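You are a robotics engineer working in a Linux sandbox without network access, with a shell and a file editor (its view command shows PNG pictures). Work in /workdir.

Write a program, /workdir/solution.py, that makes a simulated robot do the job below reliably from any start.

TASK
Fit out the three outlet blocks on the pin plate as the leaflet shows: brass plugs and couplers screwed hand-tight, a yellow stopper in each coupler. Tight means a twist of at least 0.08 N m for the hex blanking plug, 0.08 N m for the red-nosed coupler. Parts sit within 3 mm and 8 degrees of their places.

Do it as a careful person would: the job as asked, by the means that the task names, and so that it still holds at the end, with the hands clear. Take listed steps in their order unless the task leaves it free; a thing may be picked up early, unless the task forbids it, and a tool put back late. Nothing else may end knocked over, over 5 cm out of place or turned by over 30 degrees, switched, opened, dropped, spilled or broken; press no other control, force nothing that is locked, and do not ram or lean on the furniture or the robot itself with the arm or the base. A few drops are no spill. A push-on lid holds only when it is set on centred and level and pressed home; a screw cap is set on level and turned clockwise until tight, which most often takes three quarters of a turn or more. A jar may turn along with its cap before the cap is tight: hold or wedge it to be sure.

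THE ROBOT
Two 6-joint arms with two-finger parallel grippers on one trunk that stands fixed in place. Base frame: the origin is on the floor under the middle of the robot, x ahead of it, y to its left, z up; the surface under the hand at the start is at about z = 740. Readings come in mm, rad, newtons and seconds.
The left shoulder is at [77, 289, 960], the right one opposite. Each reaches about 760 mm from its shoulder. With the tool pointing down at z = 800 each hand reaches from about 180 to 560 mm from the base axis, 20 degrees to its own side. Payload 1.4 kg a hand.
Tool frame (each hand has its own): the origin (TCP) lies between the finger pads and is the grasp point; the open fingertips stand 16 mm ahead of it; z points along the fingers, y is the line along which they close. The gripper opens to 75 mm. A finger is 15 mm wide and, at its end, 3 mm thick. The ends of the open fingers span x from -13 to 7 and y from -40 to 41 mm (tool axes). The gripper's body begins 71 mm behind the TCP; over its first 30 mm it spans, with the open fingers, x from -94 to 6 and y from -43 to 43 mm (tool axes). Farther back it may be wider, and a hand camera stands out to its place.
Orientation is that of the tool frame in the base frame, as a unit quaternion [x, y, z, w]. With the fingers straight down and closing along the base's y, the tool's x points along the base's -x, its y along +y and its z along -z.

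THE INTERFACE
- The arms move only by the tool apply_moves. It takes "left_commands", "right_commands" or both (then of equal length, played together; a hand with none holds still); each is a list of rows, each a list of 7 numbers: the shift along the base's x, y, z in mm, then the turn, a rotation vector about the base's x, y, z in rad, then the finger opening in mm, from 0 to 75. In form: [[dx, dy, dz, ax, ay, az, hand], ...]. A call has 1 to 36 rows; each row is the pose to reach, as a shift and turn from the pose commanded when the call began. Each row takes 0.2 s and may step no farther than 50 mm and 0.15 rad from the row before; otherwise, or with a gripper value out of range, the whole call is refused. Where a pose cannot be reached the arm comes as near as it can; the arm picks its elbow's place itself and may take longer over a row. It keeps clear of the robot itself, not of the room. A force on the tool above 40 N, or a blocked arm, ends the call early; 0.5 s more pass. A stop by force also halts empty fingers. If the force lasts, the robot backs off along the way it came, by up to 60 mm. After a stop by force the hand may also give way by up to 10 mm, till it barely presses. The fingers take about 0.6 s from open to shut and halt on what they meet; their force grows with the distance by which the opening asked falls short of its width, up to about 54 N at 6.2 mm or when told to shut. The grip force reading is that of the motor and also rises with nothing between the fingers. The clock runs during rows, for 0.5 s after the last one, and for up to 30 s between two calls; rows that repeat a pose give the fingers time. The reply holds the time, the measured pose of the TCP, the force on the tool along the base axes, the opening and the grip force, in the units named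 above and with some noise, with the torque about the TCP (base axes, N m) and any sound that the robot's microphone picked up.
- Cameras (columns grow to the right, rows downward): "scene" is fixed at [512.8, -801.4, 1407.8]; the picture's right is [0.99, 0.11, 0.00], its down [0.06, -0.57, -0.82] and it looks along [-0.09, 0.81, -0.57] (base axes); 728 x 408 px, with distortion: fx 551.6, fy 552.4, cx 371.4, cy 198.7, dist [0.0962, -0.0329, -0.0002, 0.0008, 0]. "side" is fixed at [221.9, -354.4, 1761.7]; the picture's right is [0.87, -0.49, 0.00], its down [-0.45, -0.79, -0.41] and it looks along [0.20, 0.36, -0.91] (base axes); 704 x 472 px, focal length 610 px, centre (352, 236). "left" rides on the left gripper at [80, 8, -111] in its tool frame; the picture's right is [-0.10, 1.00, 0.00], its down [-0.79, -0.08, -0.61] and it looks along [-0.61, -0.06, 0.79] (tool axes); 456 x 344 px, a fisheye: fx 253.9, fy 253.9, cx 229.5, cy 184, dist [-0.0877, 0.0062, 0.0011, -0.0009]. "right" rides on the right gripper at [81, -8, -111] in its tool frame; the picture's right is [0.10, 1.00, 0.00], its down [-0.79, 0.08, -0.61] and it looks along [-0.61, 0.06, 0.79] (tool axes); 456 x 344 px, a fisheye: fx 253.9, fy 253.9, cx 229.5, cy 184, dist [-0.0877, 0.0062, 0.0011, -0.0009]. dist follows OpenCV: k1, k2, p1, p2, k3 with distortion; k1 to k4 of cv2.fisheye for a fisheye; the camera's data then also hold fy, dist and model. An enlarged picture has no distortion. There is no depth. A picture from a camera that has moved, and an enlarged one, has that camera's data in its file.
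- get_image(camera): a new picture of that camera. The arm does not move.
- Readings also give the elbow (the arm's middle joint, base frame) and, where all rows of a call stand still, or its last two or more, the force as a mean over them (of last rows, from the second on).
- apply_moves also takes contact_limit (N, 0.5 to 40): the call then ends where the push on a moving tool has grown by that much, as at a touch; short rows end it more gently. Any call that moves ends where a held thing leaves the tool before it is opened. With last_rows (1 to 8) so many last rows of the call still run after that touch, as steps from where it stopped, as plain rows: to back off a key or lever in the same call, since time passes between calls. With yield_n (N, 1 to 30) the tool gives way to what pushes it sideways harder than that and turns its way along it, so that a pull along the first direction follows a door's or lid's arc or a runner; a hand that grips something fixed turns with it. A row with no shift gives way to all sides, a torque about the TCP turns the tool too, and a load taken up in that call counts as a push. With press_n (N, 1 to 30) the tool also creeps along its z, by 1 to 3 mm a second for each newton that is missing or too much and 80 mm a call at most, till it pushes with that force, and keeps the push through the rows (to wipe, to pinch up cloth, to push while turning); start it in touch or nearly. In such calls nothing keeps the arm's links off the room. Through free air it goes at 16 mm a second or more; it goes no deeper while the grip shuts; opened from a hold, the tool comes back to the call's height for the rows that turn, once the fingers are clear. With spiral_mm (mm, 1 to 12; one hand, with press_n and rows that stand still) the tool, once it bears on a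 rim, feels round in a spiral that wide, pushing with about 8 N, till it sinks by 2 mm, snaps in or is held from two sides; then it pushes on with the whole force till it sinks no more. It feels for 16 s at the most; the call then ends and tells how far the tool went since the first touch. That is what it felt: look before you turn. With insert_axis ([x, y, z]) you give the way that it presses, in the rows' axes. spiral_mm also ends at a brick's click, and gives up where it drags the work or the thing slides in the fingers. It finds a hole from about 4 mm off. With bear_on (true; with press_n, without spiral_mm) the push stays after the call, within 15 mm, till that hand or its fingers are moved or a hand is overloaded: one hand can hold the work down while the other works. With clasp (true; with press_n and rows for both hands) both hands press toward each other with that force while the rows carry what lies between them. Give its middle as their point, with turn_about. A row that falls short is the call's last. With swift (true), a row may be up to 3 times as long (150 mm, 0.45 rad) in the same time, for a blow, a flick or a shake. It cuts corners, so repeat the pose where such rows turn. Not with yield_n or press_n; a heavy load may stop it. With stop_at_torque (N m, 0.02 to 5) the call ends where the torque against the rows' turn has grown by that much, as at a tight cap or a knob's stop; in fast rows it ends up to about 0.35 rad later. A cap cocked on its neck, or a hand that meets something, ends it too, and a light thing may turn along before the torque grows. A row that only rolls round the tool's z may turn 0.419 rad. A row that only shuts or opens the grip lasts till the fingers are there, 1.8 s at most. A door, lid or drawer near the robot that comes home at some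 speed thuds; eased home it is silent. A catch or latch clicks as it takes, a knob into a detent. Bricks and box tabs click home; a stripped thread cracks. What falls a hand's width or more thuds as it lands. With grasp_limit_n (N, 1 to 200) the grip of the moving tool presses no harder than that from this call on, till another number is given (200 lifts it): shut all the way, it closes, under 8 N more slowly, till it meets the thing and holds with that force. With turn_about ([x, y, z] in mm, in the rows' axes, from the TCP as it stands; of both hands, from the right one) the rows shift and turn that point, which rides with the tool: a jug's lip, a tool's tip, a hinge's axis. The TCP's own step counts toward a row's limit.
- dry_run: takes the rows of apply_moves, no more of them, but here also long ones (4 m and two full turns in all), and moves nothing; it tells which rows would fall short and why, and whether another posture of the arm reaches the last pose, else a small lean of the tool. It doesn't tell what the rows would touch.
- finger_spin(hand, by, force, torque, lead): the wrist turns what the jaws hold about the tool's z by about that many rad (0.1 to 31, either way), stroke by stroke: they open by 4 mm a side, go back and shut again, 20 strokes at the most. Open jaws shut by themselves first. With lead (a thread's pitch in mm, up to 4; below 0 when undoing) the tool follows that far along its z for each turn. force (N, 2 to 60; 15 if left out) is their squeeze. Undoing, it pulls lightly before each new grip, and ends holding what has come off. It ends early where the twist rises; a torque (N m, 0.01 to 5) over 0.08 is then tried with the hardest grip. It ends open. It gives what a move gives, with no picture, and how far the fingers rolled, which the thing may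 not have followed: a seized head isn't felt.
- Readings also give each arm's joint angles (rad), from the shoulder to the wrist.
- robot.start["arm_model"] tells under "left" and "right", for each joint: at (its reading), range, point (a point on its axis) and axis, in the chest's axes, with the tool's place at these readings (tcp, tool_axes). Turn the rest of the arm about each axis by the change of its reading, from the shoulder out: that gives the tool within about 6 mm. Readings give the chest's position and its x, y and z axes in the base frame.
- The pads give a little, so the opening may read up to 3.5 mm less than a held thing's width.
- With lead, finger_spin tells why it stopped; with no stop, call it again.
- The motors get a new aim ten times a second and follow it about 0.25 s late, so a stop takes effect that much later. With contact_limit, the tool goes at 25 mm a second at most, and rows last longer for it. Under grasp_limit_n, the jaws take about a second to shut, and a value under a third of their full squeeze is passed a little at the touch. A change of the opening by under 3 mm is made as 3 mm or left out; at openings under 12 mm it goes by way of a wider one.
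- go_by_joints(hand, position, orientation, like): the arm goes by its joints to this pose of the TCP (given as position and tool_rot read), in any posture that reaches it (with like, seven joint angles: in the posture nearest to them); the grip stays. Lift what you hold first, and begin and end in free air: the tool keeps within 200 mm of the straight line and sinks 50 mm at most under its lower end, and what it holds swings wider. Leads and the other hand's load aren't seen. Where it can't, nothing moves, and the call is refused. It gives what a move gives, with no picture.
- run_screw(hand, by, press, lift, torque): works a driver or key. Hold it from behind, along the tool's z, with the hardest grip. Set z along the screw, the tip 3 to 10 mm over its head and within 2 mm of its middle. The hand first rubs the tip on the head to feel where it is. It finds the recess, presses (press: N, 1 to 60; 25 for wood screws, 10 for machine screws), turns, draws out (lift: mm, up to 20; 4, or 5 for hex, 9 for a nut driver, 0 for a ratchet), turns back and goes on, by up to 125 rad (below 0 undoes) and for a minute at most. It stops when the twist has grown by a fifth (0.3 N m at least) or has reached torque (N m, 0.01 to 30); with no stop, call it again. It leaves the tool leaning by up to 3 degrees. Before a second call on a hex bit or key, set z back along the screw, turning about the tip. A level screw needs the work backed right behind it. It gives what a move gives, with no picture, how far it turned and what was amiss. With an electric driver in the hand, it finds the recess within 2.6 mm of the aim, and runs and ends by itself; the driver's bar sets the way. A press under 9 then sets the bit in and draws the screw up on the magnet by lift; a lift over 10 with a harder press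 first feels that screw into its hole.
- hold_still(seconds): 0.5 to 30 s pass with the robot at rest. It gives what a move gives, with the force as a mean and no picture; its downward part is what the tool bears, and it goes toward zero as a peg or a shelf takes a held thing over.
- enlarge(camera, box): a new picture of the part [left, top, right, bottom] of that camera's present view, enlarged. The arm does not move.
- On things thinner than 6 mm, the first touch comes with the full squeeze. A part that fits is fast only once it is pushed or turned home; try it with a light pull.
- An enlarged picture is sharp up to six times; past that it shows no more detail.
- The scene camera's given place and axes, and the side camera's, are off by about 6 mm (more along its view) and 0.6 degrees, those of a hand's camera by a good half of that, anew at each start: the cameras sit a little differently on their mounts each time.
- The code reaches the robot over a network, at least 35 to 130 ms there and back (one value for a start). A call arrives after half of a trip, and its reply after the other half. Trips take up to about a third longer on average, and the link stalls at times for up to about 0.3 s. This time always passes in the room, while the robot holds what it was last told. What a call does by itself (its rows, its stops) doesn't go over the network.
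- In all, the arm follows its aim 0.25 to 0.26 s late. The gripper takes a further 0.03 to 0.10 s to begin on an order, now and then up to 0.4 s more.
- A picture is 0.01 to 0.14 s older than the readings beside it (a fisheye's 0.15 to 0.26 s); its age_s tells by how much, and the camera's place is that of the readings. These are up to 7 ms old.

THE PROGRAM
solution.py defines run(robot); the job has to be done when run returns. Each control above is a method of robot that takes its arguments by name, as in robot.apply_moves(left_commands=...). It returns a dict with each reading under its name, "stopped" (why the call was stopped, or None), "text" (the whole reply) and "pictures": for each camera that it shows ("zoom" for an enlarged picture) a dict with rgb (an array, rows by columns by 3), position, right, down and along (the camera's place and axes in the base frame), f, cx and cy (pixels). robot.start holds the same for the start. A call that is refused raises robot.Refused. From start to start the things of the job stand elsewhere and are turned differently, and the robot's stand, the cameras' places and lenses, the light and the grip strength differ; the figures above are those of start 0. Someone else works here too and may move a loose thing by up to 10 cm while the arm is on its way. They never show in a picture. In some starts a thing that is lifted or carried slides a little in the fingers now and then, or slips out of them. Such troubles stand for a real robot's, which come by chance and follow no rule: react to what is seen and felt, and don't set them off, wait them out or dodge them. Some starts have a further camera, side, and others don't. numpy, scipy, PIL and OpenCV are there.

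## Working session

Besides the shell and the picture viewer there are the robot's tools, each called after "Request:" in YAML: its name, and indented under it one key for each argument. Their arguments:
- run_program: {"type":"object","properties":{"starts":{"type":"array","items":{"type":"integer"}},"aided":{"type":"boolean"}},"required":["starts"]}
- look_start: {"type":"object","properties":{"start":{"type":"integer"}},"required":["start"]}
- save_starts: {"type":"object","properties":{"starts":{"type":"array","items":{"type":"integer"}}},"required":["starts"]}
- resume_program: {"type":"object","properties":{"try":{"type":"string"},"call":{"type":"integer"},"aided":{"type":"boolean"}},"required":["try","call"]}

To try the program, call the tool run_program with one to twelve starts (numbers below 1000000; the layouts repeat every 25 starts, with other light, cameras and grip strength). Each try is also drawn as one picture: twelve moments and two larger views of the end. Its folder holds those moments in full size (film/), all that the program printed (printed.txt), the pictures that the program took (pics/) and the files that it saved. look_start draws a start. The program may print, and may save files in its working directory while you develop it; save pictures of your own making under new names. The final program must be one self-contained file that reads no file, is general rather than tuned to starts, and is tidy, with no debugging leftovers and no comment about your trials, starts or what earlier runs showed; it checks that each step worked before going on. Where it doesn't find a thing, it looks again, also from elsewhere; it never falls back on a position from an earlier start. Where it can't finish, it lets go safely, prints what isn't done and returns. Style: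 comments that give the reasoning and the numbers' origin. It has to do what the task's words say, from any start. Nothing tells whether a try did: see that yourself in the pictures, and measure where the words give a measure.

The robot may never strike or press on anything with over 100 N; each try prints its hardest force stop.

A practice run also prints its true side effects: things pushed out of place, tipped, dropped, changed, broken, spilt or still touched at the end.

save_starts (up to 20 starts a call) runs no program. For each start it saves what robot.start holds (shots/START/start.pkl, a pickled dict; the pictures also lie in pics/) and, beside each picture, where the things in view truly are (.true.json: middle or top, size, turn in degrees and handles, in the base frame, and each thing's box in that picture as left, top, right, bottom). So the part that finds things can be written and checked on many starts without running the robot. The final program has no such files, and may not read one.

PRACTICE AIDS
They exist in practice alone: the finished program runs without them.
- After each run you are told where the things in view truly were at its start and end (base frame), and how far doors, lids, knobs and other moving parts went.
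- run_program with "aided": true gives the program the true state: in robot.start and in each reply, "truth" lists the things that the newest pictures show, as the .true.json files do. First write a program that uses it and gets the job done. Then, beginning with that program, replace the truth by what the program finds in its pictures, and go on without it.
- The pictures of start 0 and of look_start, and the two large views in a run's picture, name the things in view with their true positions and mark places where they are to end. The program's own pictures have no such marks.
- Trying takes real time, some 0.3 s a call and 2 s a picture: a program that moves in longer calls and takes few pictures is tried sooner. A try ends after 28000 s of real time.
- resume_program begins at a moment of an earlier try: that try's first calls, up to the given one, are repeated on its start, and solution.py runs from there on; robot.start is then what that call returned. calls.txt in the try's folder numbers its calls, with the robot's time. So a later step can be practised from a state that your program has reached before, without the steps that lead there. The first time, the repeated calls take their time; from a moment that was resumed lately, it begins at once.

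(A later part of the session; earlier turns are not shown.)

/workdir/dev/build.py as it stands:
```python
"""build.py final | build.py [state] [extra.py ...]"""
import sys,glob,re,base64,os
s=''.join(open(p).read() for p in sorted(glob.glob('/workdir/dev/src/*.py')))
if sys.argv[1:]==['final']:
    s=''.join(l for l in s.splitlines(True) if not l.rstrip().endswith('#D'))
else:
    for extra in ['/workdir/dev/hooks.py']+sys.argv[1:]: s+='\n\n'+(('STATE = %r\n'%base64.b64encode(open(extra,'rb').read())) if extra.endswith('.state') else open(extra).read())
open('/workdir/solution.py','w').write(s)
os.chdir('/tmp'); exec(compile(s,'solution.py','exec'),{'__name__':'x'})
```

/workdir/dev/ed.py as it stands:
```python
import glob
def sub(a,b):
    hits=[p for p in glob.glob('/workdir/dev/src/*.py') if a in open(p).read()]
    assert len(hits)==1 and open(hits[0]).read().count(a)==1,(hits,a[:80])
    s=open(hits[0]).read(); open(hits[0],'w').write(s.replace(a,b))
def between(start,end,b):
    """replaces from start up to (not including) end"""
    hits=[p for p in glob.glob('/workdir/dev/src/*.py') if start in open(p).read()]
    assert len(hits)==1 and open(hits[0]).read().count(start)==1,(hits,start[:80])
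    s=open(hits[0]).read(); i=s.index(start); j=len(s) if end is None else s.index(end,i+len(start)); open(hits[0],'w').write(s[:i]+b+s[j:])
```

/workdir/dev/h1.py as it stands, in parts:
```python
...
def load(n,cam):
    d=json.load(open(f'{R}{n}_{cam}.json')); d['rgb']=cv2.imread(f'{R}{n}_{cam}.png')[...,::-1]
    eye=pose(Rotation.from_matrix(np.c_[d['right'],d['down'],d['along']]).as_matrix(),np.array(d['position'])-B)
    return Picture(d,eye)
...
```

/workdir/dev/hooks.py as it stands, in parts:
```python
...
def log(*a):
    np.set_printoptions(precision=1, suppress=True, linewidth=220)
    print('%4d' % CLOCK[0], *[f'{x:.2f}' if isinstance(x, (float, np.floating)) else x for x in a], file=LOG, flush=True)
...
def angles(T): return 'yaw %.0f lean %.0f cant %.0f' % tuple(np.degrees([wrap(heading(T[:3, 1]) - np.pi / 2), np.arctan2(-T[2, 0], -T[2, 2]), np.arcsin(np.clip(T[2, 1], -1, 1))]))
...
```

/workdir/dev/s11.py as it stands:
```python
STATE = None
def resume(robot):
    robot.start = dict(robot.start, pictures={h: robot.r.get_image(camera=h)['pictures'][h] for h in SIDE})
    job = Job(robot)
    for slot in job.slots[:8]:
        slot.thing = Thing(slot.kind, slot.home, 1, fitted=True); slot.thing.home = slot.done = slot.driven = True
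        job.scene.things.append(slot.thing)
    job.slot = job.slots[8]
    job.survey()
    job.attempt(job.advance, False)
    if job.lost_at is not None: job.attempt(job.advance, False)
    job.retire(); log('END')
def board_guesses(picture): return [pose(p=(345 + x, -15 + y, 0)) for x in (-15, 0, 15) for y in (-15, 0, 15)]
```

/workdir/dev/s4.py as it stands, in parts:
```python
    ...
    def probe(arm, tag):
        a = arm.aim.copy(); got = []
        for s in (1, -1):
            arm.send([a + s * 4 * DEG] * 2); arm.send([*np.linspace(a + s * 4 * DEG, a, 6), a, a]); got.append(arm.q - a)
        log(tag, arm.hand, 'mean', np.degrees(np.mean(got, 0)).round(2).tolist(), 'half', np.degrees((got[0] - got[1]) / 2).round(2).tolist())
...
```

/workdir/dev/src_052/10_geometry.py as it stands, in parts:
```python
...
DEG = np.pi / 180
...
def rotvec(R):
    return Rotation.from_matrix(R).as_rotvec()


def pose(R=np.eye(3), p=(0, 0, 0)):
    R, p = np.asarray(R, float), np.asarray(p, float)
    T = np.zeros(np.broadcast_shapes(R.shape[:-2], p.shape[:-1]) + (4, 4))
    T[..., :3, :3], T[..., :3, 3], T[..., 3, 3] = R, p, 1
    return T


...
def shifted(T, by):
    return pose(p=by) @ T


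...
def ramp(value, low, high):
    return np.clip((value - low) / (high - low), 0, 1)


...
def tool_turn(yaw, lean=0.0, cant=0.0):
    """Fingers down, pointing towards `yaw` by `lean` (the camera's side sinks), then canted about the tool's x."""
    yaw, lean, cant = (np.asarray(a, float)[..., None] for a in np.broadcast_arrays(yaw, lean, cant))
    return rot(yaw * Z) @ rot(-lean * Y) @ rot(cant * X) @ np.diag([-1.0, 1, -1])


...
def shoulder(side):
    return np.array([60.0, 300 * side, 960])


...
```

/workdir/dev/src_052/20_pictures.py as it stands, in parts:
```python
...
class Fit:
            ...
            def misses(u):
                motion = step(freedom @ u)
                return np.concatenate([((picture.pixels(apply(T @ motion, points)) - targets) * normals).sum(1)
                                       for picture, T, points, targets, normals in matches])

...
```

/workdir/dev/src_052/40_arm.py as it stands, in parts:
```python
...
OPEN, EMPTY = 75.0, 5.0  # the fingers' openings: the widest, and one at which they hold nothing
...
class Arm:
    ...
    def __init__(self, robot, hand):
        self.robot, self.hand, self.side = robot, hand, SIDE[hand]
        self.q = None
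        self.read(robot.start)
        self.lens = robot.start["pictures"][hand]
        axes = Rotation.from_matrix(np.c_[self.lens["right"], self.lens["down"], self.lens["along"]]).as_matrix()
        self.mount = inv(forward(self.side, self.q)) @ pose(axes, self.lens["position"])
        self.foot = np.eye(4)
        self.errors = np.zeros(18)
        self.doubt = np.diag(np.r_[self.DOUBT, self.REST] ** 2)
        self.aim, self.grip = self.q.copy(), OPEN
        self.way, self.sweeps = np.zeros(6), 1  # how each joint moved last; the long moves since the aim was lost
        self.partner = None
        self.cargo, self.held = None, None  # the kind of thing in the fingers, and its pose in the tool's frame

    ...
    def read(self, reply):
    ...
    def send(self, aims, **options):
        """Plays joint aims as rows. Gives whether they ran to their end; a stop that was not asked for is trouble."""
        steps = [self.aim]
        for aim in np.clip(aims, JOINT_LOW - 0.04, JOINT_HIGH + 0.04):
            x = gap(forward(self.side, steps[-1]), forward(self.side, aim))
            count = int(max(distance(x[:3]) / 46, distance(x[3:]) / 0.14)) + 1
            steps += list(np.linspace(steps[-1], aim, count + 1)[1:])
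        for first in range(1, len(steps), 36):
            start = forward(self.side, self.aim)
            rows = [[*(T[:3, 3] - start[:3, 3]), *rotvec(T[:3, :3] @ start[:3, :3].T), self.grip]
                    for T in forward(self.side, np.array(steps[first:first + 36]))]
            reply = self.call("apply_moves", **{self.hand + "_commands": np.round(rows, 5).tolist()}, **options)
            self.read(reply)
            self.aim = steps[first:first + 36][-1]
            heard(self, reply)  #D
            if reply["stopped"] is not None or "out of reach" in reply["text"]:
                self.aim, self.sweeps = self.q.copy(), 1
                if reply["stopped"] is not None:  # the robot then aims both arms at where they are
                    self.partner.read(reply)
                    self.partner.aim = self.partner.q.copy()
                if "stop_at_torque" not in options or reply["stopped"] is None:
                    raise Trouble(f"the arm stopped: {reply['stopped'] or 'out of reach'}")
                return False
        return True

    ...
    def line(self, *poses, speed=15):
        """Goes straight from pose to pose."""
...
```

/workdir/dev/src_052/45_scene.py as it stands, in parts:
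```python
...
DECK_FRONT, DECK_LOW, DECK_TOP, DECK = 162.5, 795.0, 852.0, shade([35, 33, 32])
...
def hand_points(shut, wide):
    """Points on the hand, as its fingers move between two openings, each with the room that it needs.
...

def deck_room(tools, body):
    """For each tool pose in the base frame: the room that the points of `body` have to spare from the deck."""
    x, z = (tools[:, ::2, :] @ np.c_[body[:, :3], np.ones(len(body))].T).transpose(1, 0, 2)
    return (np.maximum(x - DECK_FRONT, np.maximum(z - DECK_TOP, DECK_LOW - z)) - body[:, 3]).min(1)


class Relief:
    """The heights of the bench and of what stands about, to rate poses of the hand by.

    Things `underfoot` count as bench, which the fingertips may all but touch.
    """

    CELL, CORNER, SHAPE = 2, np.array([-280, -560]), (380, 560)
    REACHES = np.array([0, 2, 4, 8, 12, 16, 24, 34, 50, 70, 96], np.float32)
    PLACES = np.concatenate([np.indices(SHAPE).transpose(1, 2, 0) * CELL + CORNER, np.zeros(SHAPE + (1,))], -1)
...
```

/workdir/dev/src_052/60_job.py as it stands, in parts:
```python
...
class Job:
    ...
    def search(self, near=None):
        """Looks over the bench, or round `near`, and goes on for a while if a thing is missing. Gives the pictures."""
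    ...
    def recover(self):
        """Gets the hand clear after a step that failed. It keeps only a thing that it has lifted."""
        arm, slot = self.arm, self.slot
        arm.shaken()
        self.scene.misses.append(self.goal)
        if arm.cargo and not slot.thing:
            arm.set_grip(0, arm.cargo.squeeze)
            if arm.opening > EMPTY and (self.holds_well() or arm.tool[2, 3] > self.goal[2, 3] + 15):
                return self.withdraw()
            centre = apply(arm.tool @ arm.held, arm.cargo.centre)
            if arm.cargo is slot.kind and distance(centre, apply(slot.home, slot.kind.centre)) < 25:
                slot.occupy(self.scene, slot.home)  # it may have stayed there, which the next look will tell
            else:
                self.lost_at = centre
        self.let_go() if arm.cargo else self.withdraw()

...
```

```bash
cd /workdir; grep -v -e scan -e have runs/053_start1024/log.txt | cut -c1-420 | tail -70
```

```text
1272       swept right q [24. 29. 91. 58. 73. 89.] short [-0.   0.  -0.  -0.1 -0.3 -0.3] t 1272.80
1272   view right [  -1.6    2.8 1022. ] gain 17.95 unseen 59
1272       locate right True 507 0.80 surprise 1.82 moved [-1.1  0.4  0. ]
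1272     travel right [0. 0. 0.] 0.00
1277       swept right q [-33.  15. 111.  59.  75.  61.] short [-0.1  0.3 -0.  -0.5 -0.3 -0.1] t 1277.70
1277   view right [  -0.  -316.8 1022. ] gain 19.36 unseen 46
1277       locate right True 180 0.99 surprise 1.67 moved [ 2.5  0.2 -0.6]
1277     travel right [0. 0. 0.] 0.00
1284       swept right q [-32.   1.  98.  80.  90. -32.] short [-0.3  0.   0.4 -0.2  0.  -0.3] t 1284.70
1284     travel left [0. 0. 0.] 0.00
1290       swept left q [ 24.  13. 114.  58. 101. -67.] short [ 0.  -0.1  0.1 -0.2  0.3  0.1] t 1290.20
1290   view left [   0.   323.2 1022. ] gain 24.34 unseen 30
1290       locate left True 95 0.94 surprise 2.35 moved [ 2.5  2.8 -1.2]
1290   search over, missing []
1290   deck 155 0.86 moved 3.30 base [-344.4   -2.7    0. ] yaw 0.07
1290   leaflet 36.67 [234.   0. 740.] -4.50
1290   pick right cost 13.22 coupler at [-166.  -238.8  749. ] tilt 89 dir -91 | true coupler off [-1.  -0.8  0. ] yaw 1 tilt 89 yaw -1 lean -10 cant -1 pinch [ 0.   0.  25.1] axis [ 0. -1.  0.]
1290     travel left [0. 0. 0.] 0.00
1303       swept left q [-33.   1.  99.  80.  90. -33.] short [-0.1  0.1  0.  -0.1 -0.1 -0.1] t 1303.00
1303     travel right [0. 0. 0.] 0.00
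1306       swept right q [  9.   7. 136.  45.  85.  15.] short [ 0.3 -0.1  0.  -0.3  0.2  0.1] t 1306.50
1306       locate right True 194 0.62 surprise 3.32 moved [1.2 0.1 2.6]
1306     again [np.float64(0.45), np.float64(0.46)] coupler at [-166.2 -238.3  750.2] tilt 90 dir -89 | true coupler off [-1.2 -0.3  1.2] yaw 1 tilt 89 moved [-0.1  0.5  1.1]
1306   take cost 12.98 yaw 1 lean -10 cant 0 pinch [ 0.   0.  25.1] axis [ 0. -1.  0.]
1309       locate right True 84 0.47 surprise 2.14 moved [ 0.6 -0.1  0.9]
1312       !! None ["right hand out of reach, approached as far as the arm can: row 8 (row 8: the arm would meet the robot's body; short by 4.0 mm and 0.0 rad)"]
1312 TROUBLE the arm stopped: out of reach 
1313       !! None ["right hand out of reach, approached as far as the arm can: row 4 (row 4: the arm would meet the robot's body; short by 4.0 mm and 0.0 rad)"]
1313 TROUBLE the arm stopped: out of reach 
1314       !! None ["right hand out of reach, approached as far as the arm can: row 1 (row 1: the arm would meet the robot's body; short by 7.0 mm and 0.017 rad)"]
1314 TROUBLE the arm stopped: out of reach 
1315       !! None ["right hand out of reach, approached as far as the arm can: row 1 (row 1: the arm would meet the robot's body; short by 8.0 mm and 0.017 rad)"]
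1315 TROUBLE the arm stopped: out of reach 
1315     travel right [0. 0. 0.] 1.04
1316       !! None ["right hand out of reach, approached as far as the arm can: row 1 (row 1: the arm would meet the robot's body; short by 21.0 mm and 0.017 rad)"]
1316 TROUBLE the arm stopped: out of reach 
1317       !! None ["right hand out of reach, approached as far as the arm can: row 1 (row 1: the arm would meet the robot's body; short by 7.0 mm and 0.017 rad)"]
1317 TROUBLE the arm stopped: out of reach 
1318       !! None ["right hand out of reach, approached as far as the arm can: row 1 (row 1: the arm would meet the robot's body; short by 7.0 mm and 0.017 rad)"]
1318 TROUBLE the arm stopped: out of reach 
1319       !! None ["right hand out of reach, approached as far as the arm can: row 1 (row 1: the arm would meet the robot's body; short by 7.0 mm and 0.017 rad)"]
1319 TROUBLE the arm stopped: out of reach 
1319     travel right [0. 0. 0.] 0.93
1320       !! None ["right hand out of reach, approached as far as the arm can: row 1 (row 1: the arm would meet the robot's body; short by 21.0 mm and 0.017 rad)"]
1320 TROUBLE the arm stopped: out of reach 
1321       !! None ["right hand out of reach, approached as far as the arm can: row 1 (row 1: the arm would meet the robot's body; short by 7.0 mm and 0.017 rad)"]
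1321 TROUBLE the arm stopped: out of reach 
1322       !! None ["right hand out of reach, approached as far as the arm can: row 1 (row 1: the arm would meet the robot's body; short by 7.0 mm and 0.017 rad)"]
1322 TROUBLE the arm stopped: out of reach 
1323       !! None ["right hand out of reach, approached as far as the arm can: row 1 (row 1: the arm would meet the robot's body; short by 7.0 mm and 0.017 rad)"]
1323 TROUBLE the arm stopped: out of reach 
1323     travel right [0. 0. 0.] 0.95
1324       !! None ["right hand out of reach, approached as far as the arm can: row 1 (row 1: the arm would meet the robot's body; short by 21.0 mm and 0.017 rad)"]
1324 TROUBLE the arm stopped: out of reach 
1324       !! None ["right hand out of reach, approached as far as the arm can: row 1 (row 1: the arm would meet the robot's body; short by 7.0 mm and 0.017 rad)"]
1324 TROUBLE the arm stopped: out of reach 
1325       !! None ["right hand out of reach, approached as far as the arm can: row 1 (row 1: the arm would meet the robot's body; short by 7.0 mm and 0.017 rad)"]
1325 TROUBLE the arm stopped: out of reach 
1326       !! None ["right hand out of reach, approached as far as the arm can: row 1 (row 1: the arm would meet the robot's body; short by 7.0 mm and 0.017 rad)"]
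1326 TROUBLE the arm stopped: out of reach 
1326     travel right [0. 0. 0.] 0.97
1327       !! None ["right hand out of reach, approached as far as the arm can: row 1 (row 1: the arm would meet the robot's body; short by 21.0 mm and 0.017 rad)"]
1327 TROUBLE the arm stopped: out of reach 
1328       !! None ["right hand out of reach, approached as far as the arm can: row 1 (row 1: the arm would meet the robot's body; short by 7.0 mm and 0.017 rad)"]
1328 TROUBLE the arm stopped: out of reach 
1329       !! None ["right hand out of reach, approached as far as the arm can: row 1 (row 1: the arm would meet the robot's body; short by 7.0 mm and 0.017 rad)"]
1329 TROUBLE the arm stopped: out of reach 
1329       !! None ["right hand out of reach, approached as far as the arm can: row 1 (row 1: the arm would meet the robot's body; short by 7.0 mm and 0.017 rad)"]
1329 TROUBLE the arm stopped: out of reach 
1329 END
```

```bash
cd /workdir; awk '$2>1305 && $2<1316' runs/053_start1024/calls.txt; cat dev/src/10_geometry.py | sed -n 1,200p
```

```text
668 1306.5 s apply_moves
669 1306.6 s get_image
670 1306.8 s enlarge
671 1309.9 s apply_moves
672 1310.0 s get_image
673 1312.4 s apply_moves
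674 1313.8 s apply_moves
675 1314.7 s apply_moves
676 1315.5 s apply_moves
"""Fits out three outlet blocks in the leaflet's order: blocks between the pins, plugs, couplers, stoppers.

The arms' readings are centimetres off and the parts fit only within a millimetre or two, so all is done by the hand
cameras. Each arm locates itself by the board. The things are found by their shapes, measured again in the fingers,
felt into their holes, and at last looked at from the side. After a step that fails, the hand is got clear and the
work goes on from what is then seen.
"""

import copy
import functools

import cv2
import numpy as np
from scipy.spatial.transform import Rotation

# ---------------------------------------------------------------- geometry
# Lengths are in mm and angles in rad. Poses are 4x4 matrices; functions that take them also take stacks of them.

DEG = np.pi / 180
X, Y, Z = np.eye(3)


def unit(v):
    return v / (np.linalg.norm(v, axis=-1, keepdims=True) + 1e-12)


def rot(vector):
    vector = np.asarray(vector, float)
    if vector.ndim == 1:
        return cv2.Rodrigues(vector)[0]
    return Rotation.from_rotvec(vector.reshape(-1, 3)).as_matrix().reshape(vector.shape + (3,))


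def rotvec(R):
    return Rotation.from_matrix(R).as_rotvec()


def pose(R=np.eye(3), p=(0, 0, 0)):
    R, p = np.asarray(R, float), np.asarray(p, float)
    T = np.zeros(np.broadcast_shapes(R.shape[:-2], p.shape[:-1]) + (4, 4))
    T[..., :3, :3], T[..., :3, 3], T[..., 3, 3] = R, p, 1
    return T


def inv(T):
    R = np.swapaxes(T[..., :3, :3], -1, -2)
    return pose(R, -(R @ T[..., :3, 3:])[..., 0])


def apply(T, points):
    return np.asarray(points, float) @ np.swapaxes(T[..., :3, :3], -1, -2) + (T[..., None, :3, 3] if T.ndim > 2 else T[:3, 3])


def shifted(T, by):
    return pose(p=by) @ T


def turned(T, vector, about):
    """T turned by a rotation vector about a point."""
    R = rot(vector)
    return pose(R, about - R @ about) @ T


def placed(R, own, point):
    """The pose with the turn R that puts the body's point `own` on `point`."""
    return pose(R, point - R @ own)


def distance(a, b=0.0):
    return np.linalg.norm(a - b, axis=-1)


def ramp(value, low, high):
    return np.clip((value - low) / (high - low), 0, 1)


def lattice(*axes):
    return np.stack(np.meshgrid(*axes, indexing="ij"), -1).reshape(-1, len(axes)).astype(float)


def ring(angles):
    return np.stack([np.cos(angles), np.sin(angles), 0 * angles], -1)


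def round_about(count):
    return np.arange(count) * 2 * np.pi / count


def step(x):
    """The small motion x = (shift, rotation vector) as a pose."""
    return pose(rot(x[3:]), x[:3])


def gap(A, B):
    """The x for which A @ step(x) = B."""
    D = inv(A) @ B
    return np.r_[D[:3, 3], rotvec(D[:3, :3])]


def blend(A, B, share):
    return A @ step(gap(A, B) * share)


def wrap(angle, period=2 * np.pi):
    return (angle + period / 2) % period - period / 2


def heading(v):
    return np.arctan2(v[..., 1], v[..., 0])


def tool_turn(yaw, lean=0.0, cant=0.0):
    """Fingers down, pointing towards `yaw` by `lean` (the camera's side sinks), then canted about the tool's x."""
    yaw, lean, cant = (np.asarray(a, float)[..., None] for a in np.broadcast_arrays(yaw, lean, cant))
    return rot(yaw * Z) @ rot(-lean * Y) @ rot(cant * X) @ np.diag([-1.0, 1, -1])


def slopes(function, x, steps):
    """The value of a vector function and its Jacobian by differences."""
    value = function(x)
    return value, np.array([(function(x + d) - value) / d.sum() for d in np.diag(steps)]).T


class Trouble(Exception):
    """A step did not work."""


# ---------------------------------------------------------------- kinematics
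# Link lengths as robot.start["arm_model"] gives them. The joint that the readings list third is fixed and left out.
# The elbow's lower limit is raised from the model's: at 0.24 rad the arm is straight.

SIDE = {"left": 1, "right": -1}
UPPER_ARM, FOREARM, FOREARM_KINK, WRIST_LINK = 264.0, np.hypot(60, 245), np.arctan2(60, 245), 74.0
WRIST_IN_TOOL = np.array([-44.0, 0, -166.3])
JOINT_LOW = np.array([-2.58, -1.53, 0.48, -1.53, 0.04, -2.05])
JOINT_HIGH = np.array([3.01, 2.05, 3.05, 1.53, 3.10, 2.05])


def shoulder(side):
    return np.array([60.0, 300 * side, 960])


def forward(side, q):
    """The tool's pose at the joint angles q."""
    swing, sideways, roll = -side * q[..., :1], side * (np.pi / 2 - q[..., 4:5]), -side * q[..., 5:]
    angles, lengths = np.cumsum(q[..., 1:4], -1) - [0, FOREARM_KINK, 0], np.array([[UPPER_ARM], [FOREARM], [WRIST_LINK]])
    R = rot(swing * Z) @ rot(angles[..., 2:] * Y) @ rot(sideways * X) @ rot(roll * Z)
    wrist = shoulder(side) + ring(swing[..., 0]) * (20 + np.sin(angles) @ lengths) + Z * (np.cos(angles) @ lengths)
    return placed(R, WRIST_IN_TOOL, wrist)


def inverse(side, T):
    """Joint angles for tool poses, elbow up. Beyond reach, the elbow comes out under its limit."""
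    x, z = T[..., :3, 0], T[..., :3, 2]
    wrist = T[..., :3, 3] + T[..., :3, :3] @ WRIST_IN_TOOL - shoulder(side)
    swing = heading(wrist)
    out = np.stack([np.cos(swing), np.sin(swing), 0 * swing], -1)
    pitch = np.arctan2((z * out).sum(-1), z[..., 2]) % (2 * np.pi)
    sideways = np.arccos(np.clip(-side * (z * np.cross(Z, out)).sum(-1), -1, 1))
    unrolled = out * np.cos(pitch)[..., None] - Z * np.sin(pitch)[..., None]
    roll = -side * np.arctan2((x * np.cross(z, unrolled)).sum(-1), (x * unrolled).sum(-1))
    r = np.hypot(wrist[..., 0], wrist[..., 1]) - 20 - WRIST_LINK * np.sin(pitch)
    h = wrist[..., 2] - WRIST_LINK * np.cos(pitch)
    bend = np.arccos(np.clip((r * r + h * h - UPPER_ARM ** 2 - FOREARM ** 2) / (2 * UPPER_ARM * FOREARM), -1, 1))
    lift = np.arctan2(r, h) - np.arctan2(FOREARM * np.sin(bend), UPPER_ARM + FOREARM * np.cos(bend))
    elbow = bend + FOREARM_KINK
    return np.stack([-side * swing, lift, elbow, pitch - lift - elbow, sideways, roll], -1)


def joint_room(q):
    """How far the nearest joint is from its limit."""
    return np.minimum(q - JOINT_LOW, JOINT_HIGH - q).min(-1)
```

View /workdir/runs/053_start1024/film.png

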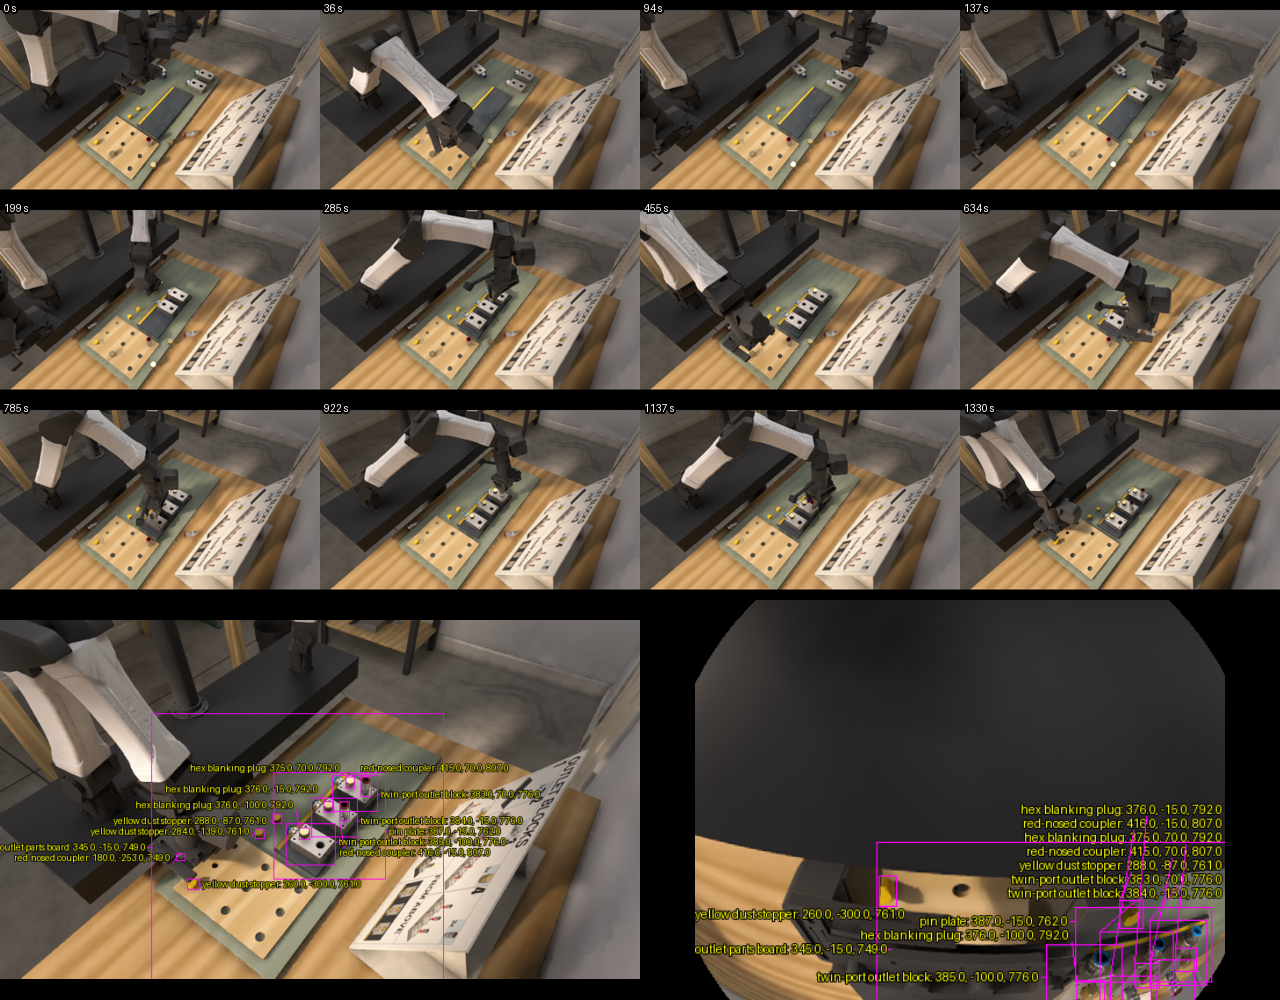

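```bash
cd /workdir; cat > dev/s12.py <<'EOF'
STATE = None
def resume(robot):
    r = robot.r; s = r.start
    T0 = pose(Rotation.from_quat(s['right_tool_rot']).as_matrix(), s['right_position']); log('at', T0[:3, 3], angles(T0), np.degrees(s['right_joint angles']) if 'right_joint angles' in s else list(s))
    def rows(Ts, g=68): return [[*(T[:3, 3] - T0[:3, 3]), *rotvec(T[:3, :3] @ T0[:3, :3].T), g] for T in Ts]
    for d in ([0,0,0],[3,0,0],[10,0,0],[0,0,10],[0,0,-5],[0,10,0],[0,-10,0],[10,0,10],[20,0,20],[10,0,20]):
        log(d, r.dry_run(right_commands=rows([shifted(T0, d)]))['text'])
    rep = r.apply_moves(right_commands=[[3,0,0,0,0,0,68],[6,0,3,0,0,0,68],[12,0,12,0,0,0,68],[30,0,25,0,0,0,68],[60,0,50,0,0,0,68],[80,0,80,0,0,0,68],[90,0,110,0,0,0,68],[90,0,110,0,0,0,68]]); log(rep['text'])
    T0 = pose(Rotation.from_quat(rep['right_tool_rot']).as_matrix(), rep['right_position'])
    out = []
    for yaw, lean in ((0, -25), (0, -10), (0, 5), (40, -10), (-40, -10)):
      for z in (760, 785, 815, 850):
        for y in np.arange(-400, -170, 25) + 100 * np.sin(yaw * DEG):
            xs = np.arange(250, 143, -3.0)
            Ts = [pose(tool_turn(yaw * DEG, lean * DEG), (x, y, z)) for x in xs]
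            try: t = r.dry_run(right_commands=np.round(rows(Ts), 4).tolist())['text']
            except r.Refused as e: t = 'refused ' + str(e)
            out.append((yaw, lean, z, y, t)); log(yaw, lean, z, y, t[:200])
    pickle.dump(out, open('probe.pkl', 'wb'))
EOF
python3 dev/build.py dev/s12.py
```

```text
(no output)
```

Request:
resume_program:
  try: "053_start1024"
  call: 675
  aided: true

```text
start 1024: the program ran to its end; ended at 1346 s after 211 calls; force stops 0; side effects: none; picture: runs/054_start1024/film.png
truly, at the start (base frame, mm): twin-port outlet block middle [418.0, 185.0, 765.0], turned 0.0 degrees; yellow dust stopper middle [284.0, -139.0, 761.0], turned 178.0 degrees; twin-port outlet block middle [418.0, 272.0, 765.0], turned 0.0 degrees; yellow dust stopper middle [288.0, -87.0, 761.0], turned -158.0 degrees; twin-port outlet block middle [218.0, 165.0, 765.0], turned 163.0 degrees; yellow dust stopper middle [260.0, -300.0, 761.0], turned -90.0 degrees; hex blanking plug middle [491.0, -137.0, 763.0], turned -13.0 degrees; red-nosed coupler middle [430.0, -190.0, 777.0], turned -90.0 degrees; hex blanking plug middle [492.0, -246.0, 763.0], turned -86.0 degrees; red-nosed coupler middle [534.0, -51.0, 749.0], turned 138.0 degrees; hex blanking plug middle [345.0, -300.0, 763.0], turned -90.0 degrees; red-nosed coupler middle [180.0, -253.0, 749.0], turned 1.0 degrees; outlet parts board middle [345.0, -15.0, 749.0], turned -90.0 degrees; pin plate middle [387.0, -15.0, 762.0], turned -90.0 degrees; outlet block leaflet middle [676.0, -18.0, 873.0], turned -94.0 degrees
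truly, at the end (base frame, mm): twin-port outlet block middle [384.0, -15.0, 776.0], turned -1.0 degrees; yellow dust stopper middle [284.0, -139.0, 761.0], turned 178.0 degrees; twin-port outlet block middle [383.0, 70.0, 776.0], turned -1.0 degrees; yellow dust stopper middle [288.0, -87.0, 761.0], turned -158.0 degrees; twin-port outlet block middle [385.0, -100.0, 776.0], turned 0.0 degrees; yellow dust stopper middle [260.0, -300.0, 761.0], turned -90.0 degrees; hex blanking plug middle [376.0, -100.0, 792.0], turned 76.0 degrees; red-nosed coupler middle [415.0, 70.0, 807.0], turned -53.0 degrees; hex blanking plug middle [375.0, 70.0, 792.0], turned 89.0 degrees; red-nosed coupler middle [416.0, -15.0, 807.0], turned 40.0 degrees; hex blanking plug middle [376.0, -15.0, 792.0], turned 14.0 degrees; red-nosed coupler middle [180.0, -253.0, 749.0], turned 1.0 degrees; outlet parts board middle [345.0, -15.0, 749.0], turned -90.0 degrees; pin plate middle [387.0, -15.0, 762.0], turned -90.0 degrees
```

```bash
cd /workdir; head -50 runs/054_start1024/log.txt | cut -c1-330
```

```text
   0 true board [345. -15.   0.]
   0 at [ 179.  -247.   783.2] yaw -4 lean -9 cant 3 [ 11.8   8.4   0.  150.7  28.8  84.7  15.7]
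   0 [0, 0, 0] every row is in reach
   0 [3, 0, 0] every row is in reach
   0 [10, 0, 0] every row is in reach
   0 [0, 0, 10] right hand would fall short: row 1 (row 1: the arm would meet the robot's body; short by 10.0 mm and 0.0 rad; no clear posture reaches the last pose from here; it does with the tool turned by [-0.262, 0.017, 0.035] rad about the base axes)
   0 [0, 0, -5] every row is in reach
   0 [0, 10, 0] every row is in reach
   0 [0, -10, 0] right hand would fall short: row 1 (row 1: the arm would meet the robot's body; short by 10.0 mm and 0.0 rad; no clear posture reaches the last pose from here; it does with the tool turned by [-0.262, 0.017, 0.035] rad about the base axes)
   0 [10, 0, 10] right hand would fall short: row 1 (row 1: the arm would meet the robot's body; short by 14.0 mm and 0.0 rad; another posture of the arm reaches the last pose)
   0 [20, 0, 20] right hand would fall short: row 1 (row 1: the arm would meet the robot's body; short by 28.0 mm and 0.0 rad; another posture of the arm reaches the last pose)
   0 [10, 0, 20] right hand would fall short: row 1 (row 1: the arm would meet the robot's body; short by 22.0 mm and 0.0 rad; no clear posture reaches the last pose from here; it does with the tool turned by [-0.262, 0.017, 0.035] rad about the base axes)
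   0 time_s: 1318.3
left_position: [250.2, 449.4, 1000.7]
left_tool_rot: [0.0, 1.0, 0.001, 0.0]
left_ft_force: [0.7, -0.4, -0.8]
left_ft_torque: [0.05, 0.02, -0.02]
left_grip_width: 74.8
left_gripper_force: 0.1
left_joint angles: [-0.567, 0.023, 0.0, 1.721, 1.396, 1.571, -0.569]
left_elbow: [81.8, 314.1, 1224.0]
right_position: [269.1, -246.2, 892.1]
right_tool_rot: [0.039, 0.996, 0.031, -0.08]
right_ft_force: [-1.4, 0.5, -1.1]
right_ft_torque: [0.01, -0.02, 0.0]
right_grip_width: 67.8
right_gripper_force: 0.1
right_joint angles: [0.141, 0.152, 0.0, 2.061, 1.075, 1.482, 0.213]
right_elbow: [118.9, -292.0, 1220.9]
right joints allow a turn about the tool's z of: [1.92, -2.443]
chest position: [-0.0, 0.2, 959.9]
chest axes: [[1.0, 0.0, 0.0], [0.0, 1.0, 0.0], [0.0, 0.0, 1.0]]
   0 0 -25 760 -400.00 right hand would fall short: row 34, 35, 36 (row 34: the arm would meet the robot's body; short by 3.0 mm and 0.0 rad; no clear posture reaches the last pose from here; it does with the tool turned by
   0 0 -25 760 -375.00 right hand would fall short: row 34, 35, 36 (row 34: the arm would meet the robot's body; short by 3.0 mm and 0.0 rad; no clear posture reaches the last pose from here; it does with the tool turned by
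   0 0 -25 760 -350.00 right hand would fall short: row 34, 35, 36 (row 34: the arm would meet the robot's body; short by 3.0 mm and 0.0 rad; no clear posture reaches the last pose from here; it does with the tool turned by
   0 0 -25 760 -325.00 right hand would fall short: row 34, 35, 36 (row 34: the arm would meet the robot's body; short by 3.0 mm and 0.0 rad; no clear posture reaches the last pose from here; it does with the tool turned by
   0 0 -25 760 -300.00 right hand would fall short: row 34, 35, 36 (row 34: the arm would meet the robot's body; short by 3.0 mm and 0.0 rad; no clear posture reaches the last pose from here; it does with the tool turned by
   0 0 -25 760 -275.00 right hand would fall short: row 34, 35, 36 (row 34: the arm would meet the robot's body; short by 3.0 mm and 0.0 rad; no clear posture reaches the last pose from here; it does with the tool turned by
   0 0 -25 760 -250.00 right hand would fall short: row 34, 35, 36 (row 34: the arm would meet the robot's body; short by 3.0 mm and 0.0 rad; no clear posture reaches the last pose from here; it does with the tool turned by
   0 0 -25 760 -225.00 right hand would fall short: row 34, 35, 36 (row 34: the arm would meet the robot's body; short by 3.0 mm and 0.0 rad; no clear posture reaches the last pose from here; it does with the tool turned by
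   0 0 -25 760 -200.00 right hand would fall short: row 34, 35, 36 (row 34: the arm would meet the robot's body; short by 3.0 mm and 0.0 rad; no clear posture reaches the last pose from here; it does with the tool turned by
   0 0 -25 760 -175.00 right hand would fall short: row 34, 35, 36 (row 34: the arm would meet the robot's body; short by 3.0 mm and 0.0 rad; no clear posture reaches the last pose from here; it does with the tool turned by
   0 0 -25 785 -400.00 right hand would fall short: row 31, 32, 33, 34, 35, 36 (row 31: the arm would meet the robot's body; short by 6.0 mm and 0.0 rad; no clear posture reaches the last pose from here)
   0 0 -25 785 -375.00 right hand would fall short: row 31, 32, 33, 34, 35, 36 (row 31: the arm would meet the robot's body; short by 6.0 mm and 0.0 rad; no clear posture reaches the last pose from here)
   0 0 -25 785 -350.00 right hand would fall short: row 31, 32, 33, 34, 35, 36 (row 31: the arm would meet the robot's body; short by 6.0 mm and 0.0 rad; no clear posture reaches the last pose from here)
   0 0 -25 785 -325.00 right hand would fall short: row 31, 32, 33, 34, 35, 36 (row 31: the arm would meet the robot's body; short by 6.0 mm and 0.0 rad; no clear posture reaches the last pose from here)
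   0 0 -25 785 -300.00 right hand would fall short: row 31, 32, 33, 34, 35, 36 (row 31: the arm would meet the robot's body; short by 6.0 mm and 0.0 rad; no clear posture reaches the last pose from here)
   0 0 -25 785 -275.00 right hand would fall short: row 31, 32, 33, 34, 35, 36 (row 31: the arm would meet the robot's body; short by 6.0 mm and 0.0 rad; no clear posture reaches the last pose from here)
   0 0 -25 785 -250.00 right hand would fall short: row 31, 32, 33, 34, 35, 36 (row 31: the arm would meet the robot's body; short by 6.0 mm and 0.0 rad; no clear posture reaches the last pose from here)
   0 0 -25 785 -225.00 right hand would fall short: row 31, 32, 33, 34, 35, 36 (row 31: the arm would meet the robot's body; short by 6.0 mm and 0.0 rad; no clear posture reaches the last pose from here)
```

```bash
cd /workdir; cat > dev/p7.py <<'EOF'
import pickle,re,itertools
exec(open('/workdir/dev/lib.py').read())
out=pickle.load(open('/workdir/runs/054_start1024/probe.pkl','rb'))
D=[]
for k,g in itertools.groupby(out,lambda o:o[:3]):
    row=[];mod=[]
    for yaw,lean,z,y,t in g:
        m=re.search(r'\(row (\d+): (.*?); short by ([\d.]+) mm',t)
        x=250-3*(int(m[1])-1)+float(m[3]) if m else 140
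        row.append('%3d%s'%(x,'' if not m or 'body' in m[2] else '*')); D.append((yaw,lean,z,y,x))
    xs=np.arange(250,130,-1.); T=pose(tool_turn(yaw*DEG,lean*DEG),np.c_[xs,0*xs+y,0*xs+z]); r=deck_room(T,hand_points(OPEN,OPEN))
    print('%4d %4d %4d'%k,' '.join(row),' deck model',xs[np.argmax(r<0)] if (r<0).any() else '-')
pickle.dump(D,open('/tmp/D.pkl','wb'))
EOF
python3 dev/p7.py
```

```text
   0  -25  760 154 154 154 154 154 154 154 154 154 154  deck model 157.0
   0  -25  785 166 166 166 166 166 166 166 166 166 166  deck model 165.0
   0  -25  815 174 174 174 174 175 175 175 175 175 174  deck model 174.0
   0  -25  850 174 174 174 175 175 175 175 175 175 175  deck model 174.0
   0  -10  760 163 163 168 175 179 175 170 164 163 163  deck model 166.0
   0  -10  785 167 167 167 183 194 191 184 168 168 168  deck model 168.0
   0  -10  815 171 171 171 196 205 201 195 171 171 171  deck model 171.0
   0  -10  850 171 171 171 198 205 201 192 171 171 171  deck model 171.0
   0    5  760 248 248 247 247 246 245 246 246 247 248  deck model 181.0
   0    5  785 175 185 197 208 212 208 202 194 184 175  deck model 181.0
   0    5  815 172 172 190 222 231 229 222 186 172 172  deck model 174.0
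   0    5  850 169 169 198 229 237 234 227 201 169 169  deck model 169.0
  40  -10  760 197 197 197 197 197 197 197 197 197 197  deck model 202.0
  40  -10  785 197 197 197 197 197 197 197 197 197 197  deck model 202.0
  40  -10  815 195 195 195 195 195 195 195 195 195 195  deck model 199.0
  40  -10  850 192 192 193 193 193 193 193 193 193 193  deck model 195.0
 -40  -10  760 140 140 170 195 196 196 196 196 196 196  deck model 202.0
 -40  -10  785 140 140 170 195 196 196 196 196 196 196  deck model 202.0
 -40  -10  815 140 140 140 195 195 195 195 195 195 195  deck model 199.0
 -40  -10  850 140 140 140 192 192 192 192 192 192 192  deck model 195.0
```

```bash
cd /workdir; grep -H -o "out of reach, app.*" runs/0[34]*/log.txt | sed 's/row [0-9, ]*//g' | cut -c1-170 | sort | uniq -c | sort -rn | head -20; grep -l "out of reach" runs/04*/printed.txt runs/05*/printed.txt
python3 - <<'EOF'
exec(open('dev/ed.py').read())
between('def deck_room(tools, body):','class Relief:','''def deck_room(tools, body):
    """For each tool pose in the base frame: the room that the points of `body` have to spare from the deck, and from
    the arms' feet on it. These are 34 mm in radius, and 60 round the shoulder's motor, as `dry_run` shows."""
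    x, y, z = (tools[:, :3] @ np.c_[body[:, :3], np.ones(len(body))].T).transpose(1, 0, 2)
    deck = np.maximum(x - DECK_FRONT, np.maximum(z - DECK_TOP, DECK_LOW - z))
    x, y, z = np.array([x, np.abs(y), z]) - shoulder(1)[:, None, None]
    feet = np.maximum(np.sqrt(x * x + y * y) - 34 - 26 * ramp(z, -60, -20), np.abs(z + 30) - 80)
    return (np.minimum(deck, feet) - body[:, 3]).min(1)


''')
sub('''        self.partner = None
''','''        self.partner, self.cramped = None, False  # the other arm; whether the robot's body barred the last move
''')
sub('''            self.aim = steps[first:first + 36][-1]
''','''            self.aim, self.cramped = steps[first:first + 36][-1], "robot's body" in reply["text"]
''')
sub('''        self.scene.misses.append(self.goal)
''','''        self.scene.misses.append(self.goal)
        if arm.cramped:  # then even the way up may be barred, but never the way forward
            arm.line(shifted(arm.tool, 6 * self.scene.base[:3, 0]))
''')
EOF
cat >> dev/p7.py <<'EOF'
print()
for k,g in itertools.groupby(D,lambda o:o[:3]):
    row=[]
    for yaw,lean,z,y,x in g:
        xs=np.arange(260,130,-1.); T=pose(tool_turn(yaw*DEG,lean*DEG),np.c_[xs,0*xs+y,0*xs+z]); r=deck_room(T,hand_points(OPEN,OPEN)); row.append('%3d'%(xs[np.argmax(r<0)]-x))
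    print('%4d %4d %4d'%k,' '.join(row))
EOF
head -5 dev/lib.py; python3 dev/p7.py | tail -20
```

```text
      1 runs/030_start67/log.txt:out of reach, approached as far as the arm can: (: the arm would meet the robot's body; short by 5.0 mm and 0.0 rad)"]
      1 runs/030_start66/log.txt:out of reach, approached as far as the arm can: (: the arm would meet the robot's body; short by 9.0 mm and 0.0 rad)"]
      1 runs/030_start66/log.txt:out of reach, approached as far as the arm can: (: the arm would meet the robot's body; short by 8.0 mm and 0.0 rad)"]
      1 runs/030_start66/log.txt:out of reach, approached as far as the arm can: (: the arm would meet the robot's body; short by 7.0 mm and 0.0 rad)"]
      1 runs/030_start66/log.txt:out of reach, approached as far as the arm can: (: the arm would meet the robot's body; short by 5.0 mm and 0.0 rad)"]
      1 runs/030_start66/log.txt:out of reach, approached as far as the arm can: (: the arm would meet the robot's body; short by 14.0 mm and 0.0 rad)"]
      1 runs/030_start66/log.txt:out of reach, approached as far as the arm can: (: the arm would meet the robot's body; short by 12.0 mm and 0.0 rad)"]
      1 runs/030_start66/log.txt:out of reach, approached as far as the arm can: (: the arm would meet the robot's body; short by 11.0 mm and 0.0 rad)"]
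      1 runs/030_start66/log.txt:out of reach, approached as far as the arm can: (: the arm would meet the robot's body; short by 10.0 mm and 0.0 rad)"]
runs/052_start1024/printed.txt
runs/053_start1024/printed.txt
import glob,pickle,json,sys
exec(compile(''.join(open(p).read() for p in sorted(glob.glob('/workdir/dev/src/*.py'))),'/workdir/dev/all.py','exec'))
open('/workdir/dev/all.py','w').write(''.join(open(p).read() for p in sorted(glob.glob('/workdir/dev/src/*.py'))))
np.set_printoptions(precision=2,suppress=True,linewidth=190)
def truth(s):
   0  -25  760   3   3   3   3   3   3   3   3   3   3
   0  -25  785  -1  -1  -1   0   0   0  -1  -1  -1  -1
   0  -25  815   0   0   0   0  -1  -1  -1  -1  -1   0
   0  -25  850   0   0   0  -1  -1  -1  -1  -1  -1  -1
   0  -10  760   3   3  -1   3   0   3  -3   2   3   3
   0  -10  785   1   1  20  11   0   3   3   0   0   0
   0  -10  815   0   7  27   9   0   4   3   7   0   0
   0  -10  850   0   7  27   7   0   4   6   7   0   0
   0    5  760 -67 -67 -47 -35 -34 -33 -46 -65 -66 -67
   0    5  785   6  -4   3   4   0   4  -2 -13  -3   6
   0    5  815   2  25  33   8  -1   1   1  11   2   2
   0    5  850   0  42  34   9   1   4   5  10   0   0
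  40  -10  760   5   5   5   5   5   5   5   5   5   5
  40  -10  785   5   5   5   5   5   5   5   5   5   5
  40  -10  815   4   4   4   5   4   4   4   4   4   4
  40  -10  850   3   3   4   7   2   2   2   2   2   2
 -40  -10  760  62  62  32   7   6   6   6   6   6   6
 -40  -10  785  62  62  32   7   6   6   6   6   6   6
 -40  -10  815  59  59  59   4   4   5   4   4   4   4
 -40  -10  850  55  55  55   3   3   8   5   3   3   3
```

```bash
cd /workdir; sed -i 's/^    if job.lost_at is not None: job.attempt(job.advance, False)/    if job.lost_at is not None or job.scene.loose(COUPLER)[0].centre[0] < -150: job.attempt(job.advance, False)/' dev/s11.py; python3 dev/build.py dev/s11.py; (python3 dev/p1.py q $(seq 0 24) > /tmp/p1.txt 2>&1 &)
```

```text
(no output)
```

Request:
resume_program:
  try: "052_start1024"
  call: 605
  aided: true

```text
start 1024: the program ran to its end; ended at 1342 s after 87 calls; force stops 0; side effects: none; picture: runs/055_start1024/film.png
truly, at the start (base frame, mm): twin-port outlet block middle [418.0, 185.0, 765.0], turned 0.0 degrees; yellow dust stopper middle [284.0, -139.0, 761.0], turned 178.0 degrees; twin-port outlet block middle [418.0, 272.0, 765.0], turned 0.0 degrees; yellow dust stopper middle [288.0, -87.0, 761.0], turned -158.0 degrees; twin-port outlet block middle [218.0, 165.0, 765.0], turned 163.0 degrees; yellow dust stopper middle [260.0, -300.0, 761.0], turned -90.0 degrees; hex blanking plug middle [491.0, -137.0, 763.0], turned -13.0 degrees; red-nosed coupler middle [430.0, -190.0, 777.0], turned -90.0 degrees; hex blanking plug middle [492.0, -246.0, 763.0], turned -86.0 degrees; red-nosed coupler middle [534.0, -51.0, 749.0], turned 138.0 degrees; hex blanking plug middle [345.0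, -300.0, 763.0], turned -90.0 degrees; red-nosed coupler middle [180.0, -253.0, 749.0], turned 1.0 degrees; outlet parts board middle [345.0, -15.0, 749.0], turned -90.0 degrees; pin plate middle [387.0, -15.0, 762.0], turned -90.0 degrees; outlet block leaflet middle [676.0, -18.0, 873.0], turned -94.0 degrees
truly, at the end (base frame, mm): twin-port outlet block middle [384.0, -15.0, 776.0], turned -1.0 degrees; yellow dust stopper middle [284.0, -139.0, 761.0], turned 178.0 degrees; twin-port outlet block middle [383.0, 70.0, 776.0], turned -1.0 degrees; yellow dust stopper middle [288.0, -87.0, 761.0], turned -158.0 degrees; twin-port outlet block middle [385.0, -100.0, 776.0], turned 0.0 degrees; yellow dust stopper middle [260.0, -300.0, 761.0], turned -90.0 degrees; hex blanking plug middle [376.0, -100.0, 792.0], turned 76.0 degrees; red-nosed coupler middle [415.0, 70.0, 807.0], turned -53.0 degrees; hex blanking plug middle [375.0, 70.0, 792.0], turned 89.0 degrees; red-nosed coupler middle [416.0, -15.0, 807.0], turned 40.0 degrees; hex blanking plug middle [376.0, -15.0, 792.0], turned 14.0 degrees; red-nosed coupler middle [390.0, -259.0, 767.0], turned 1.0 degrees
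```

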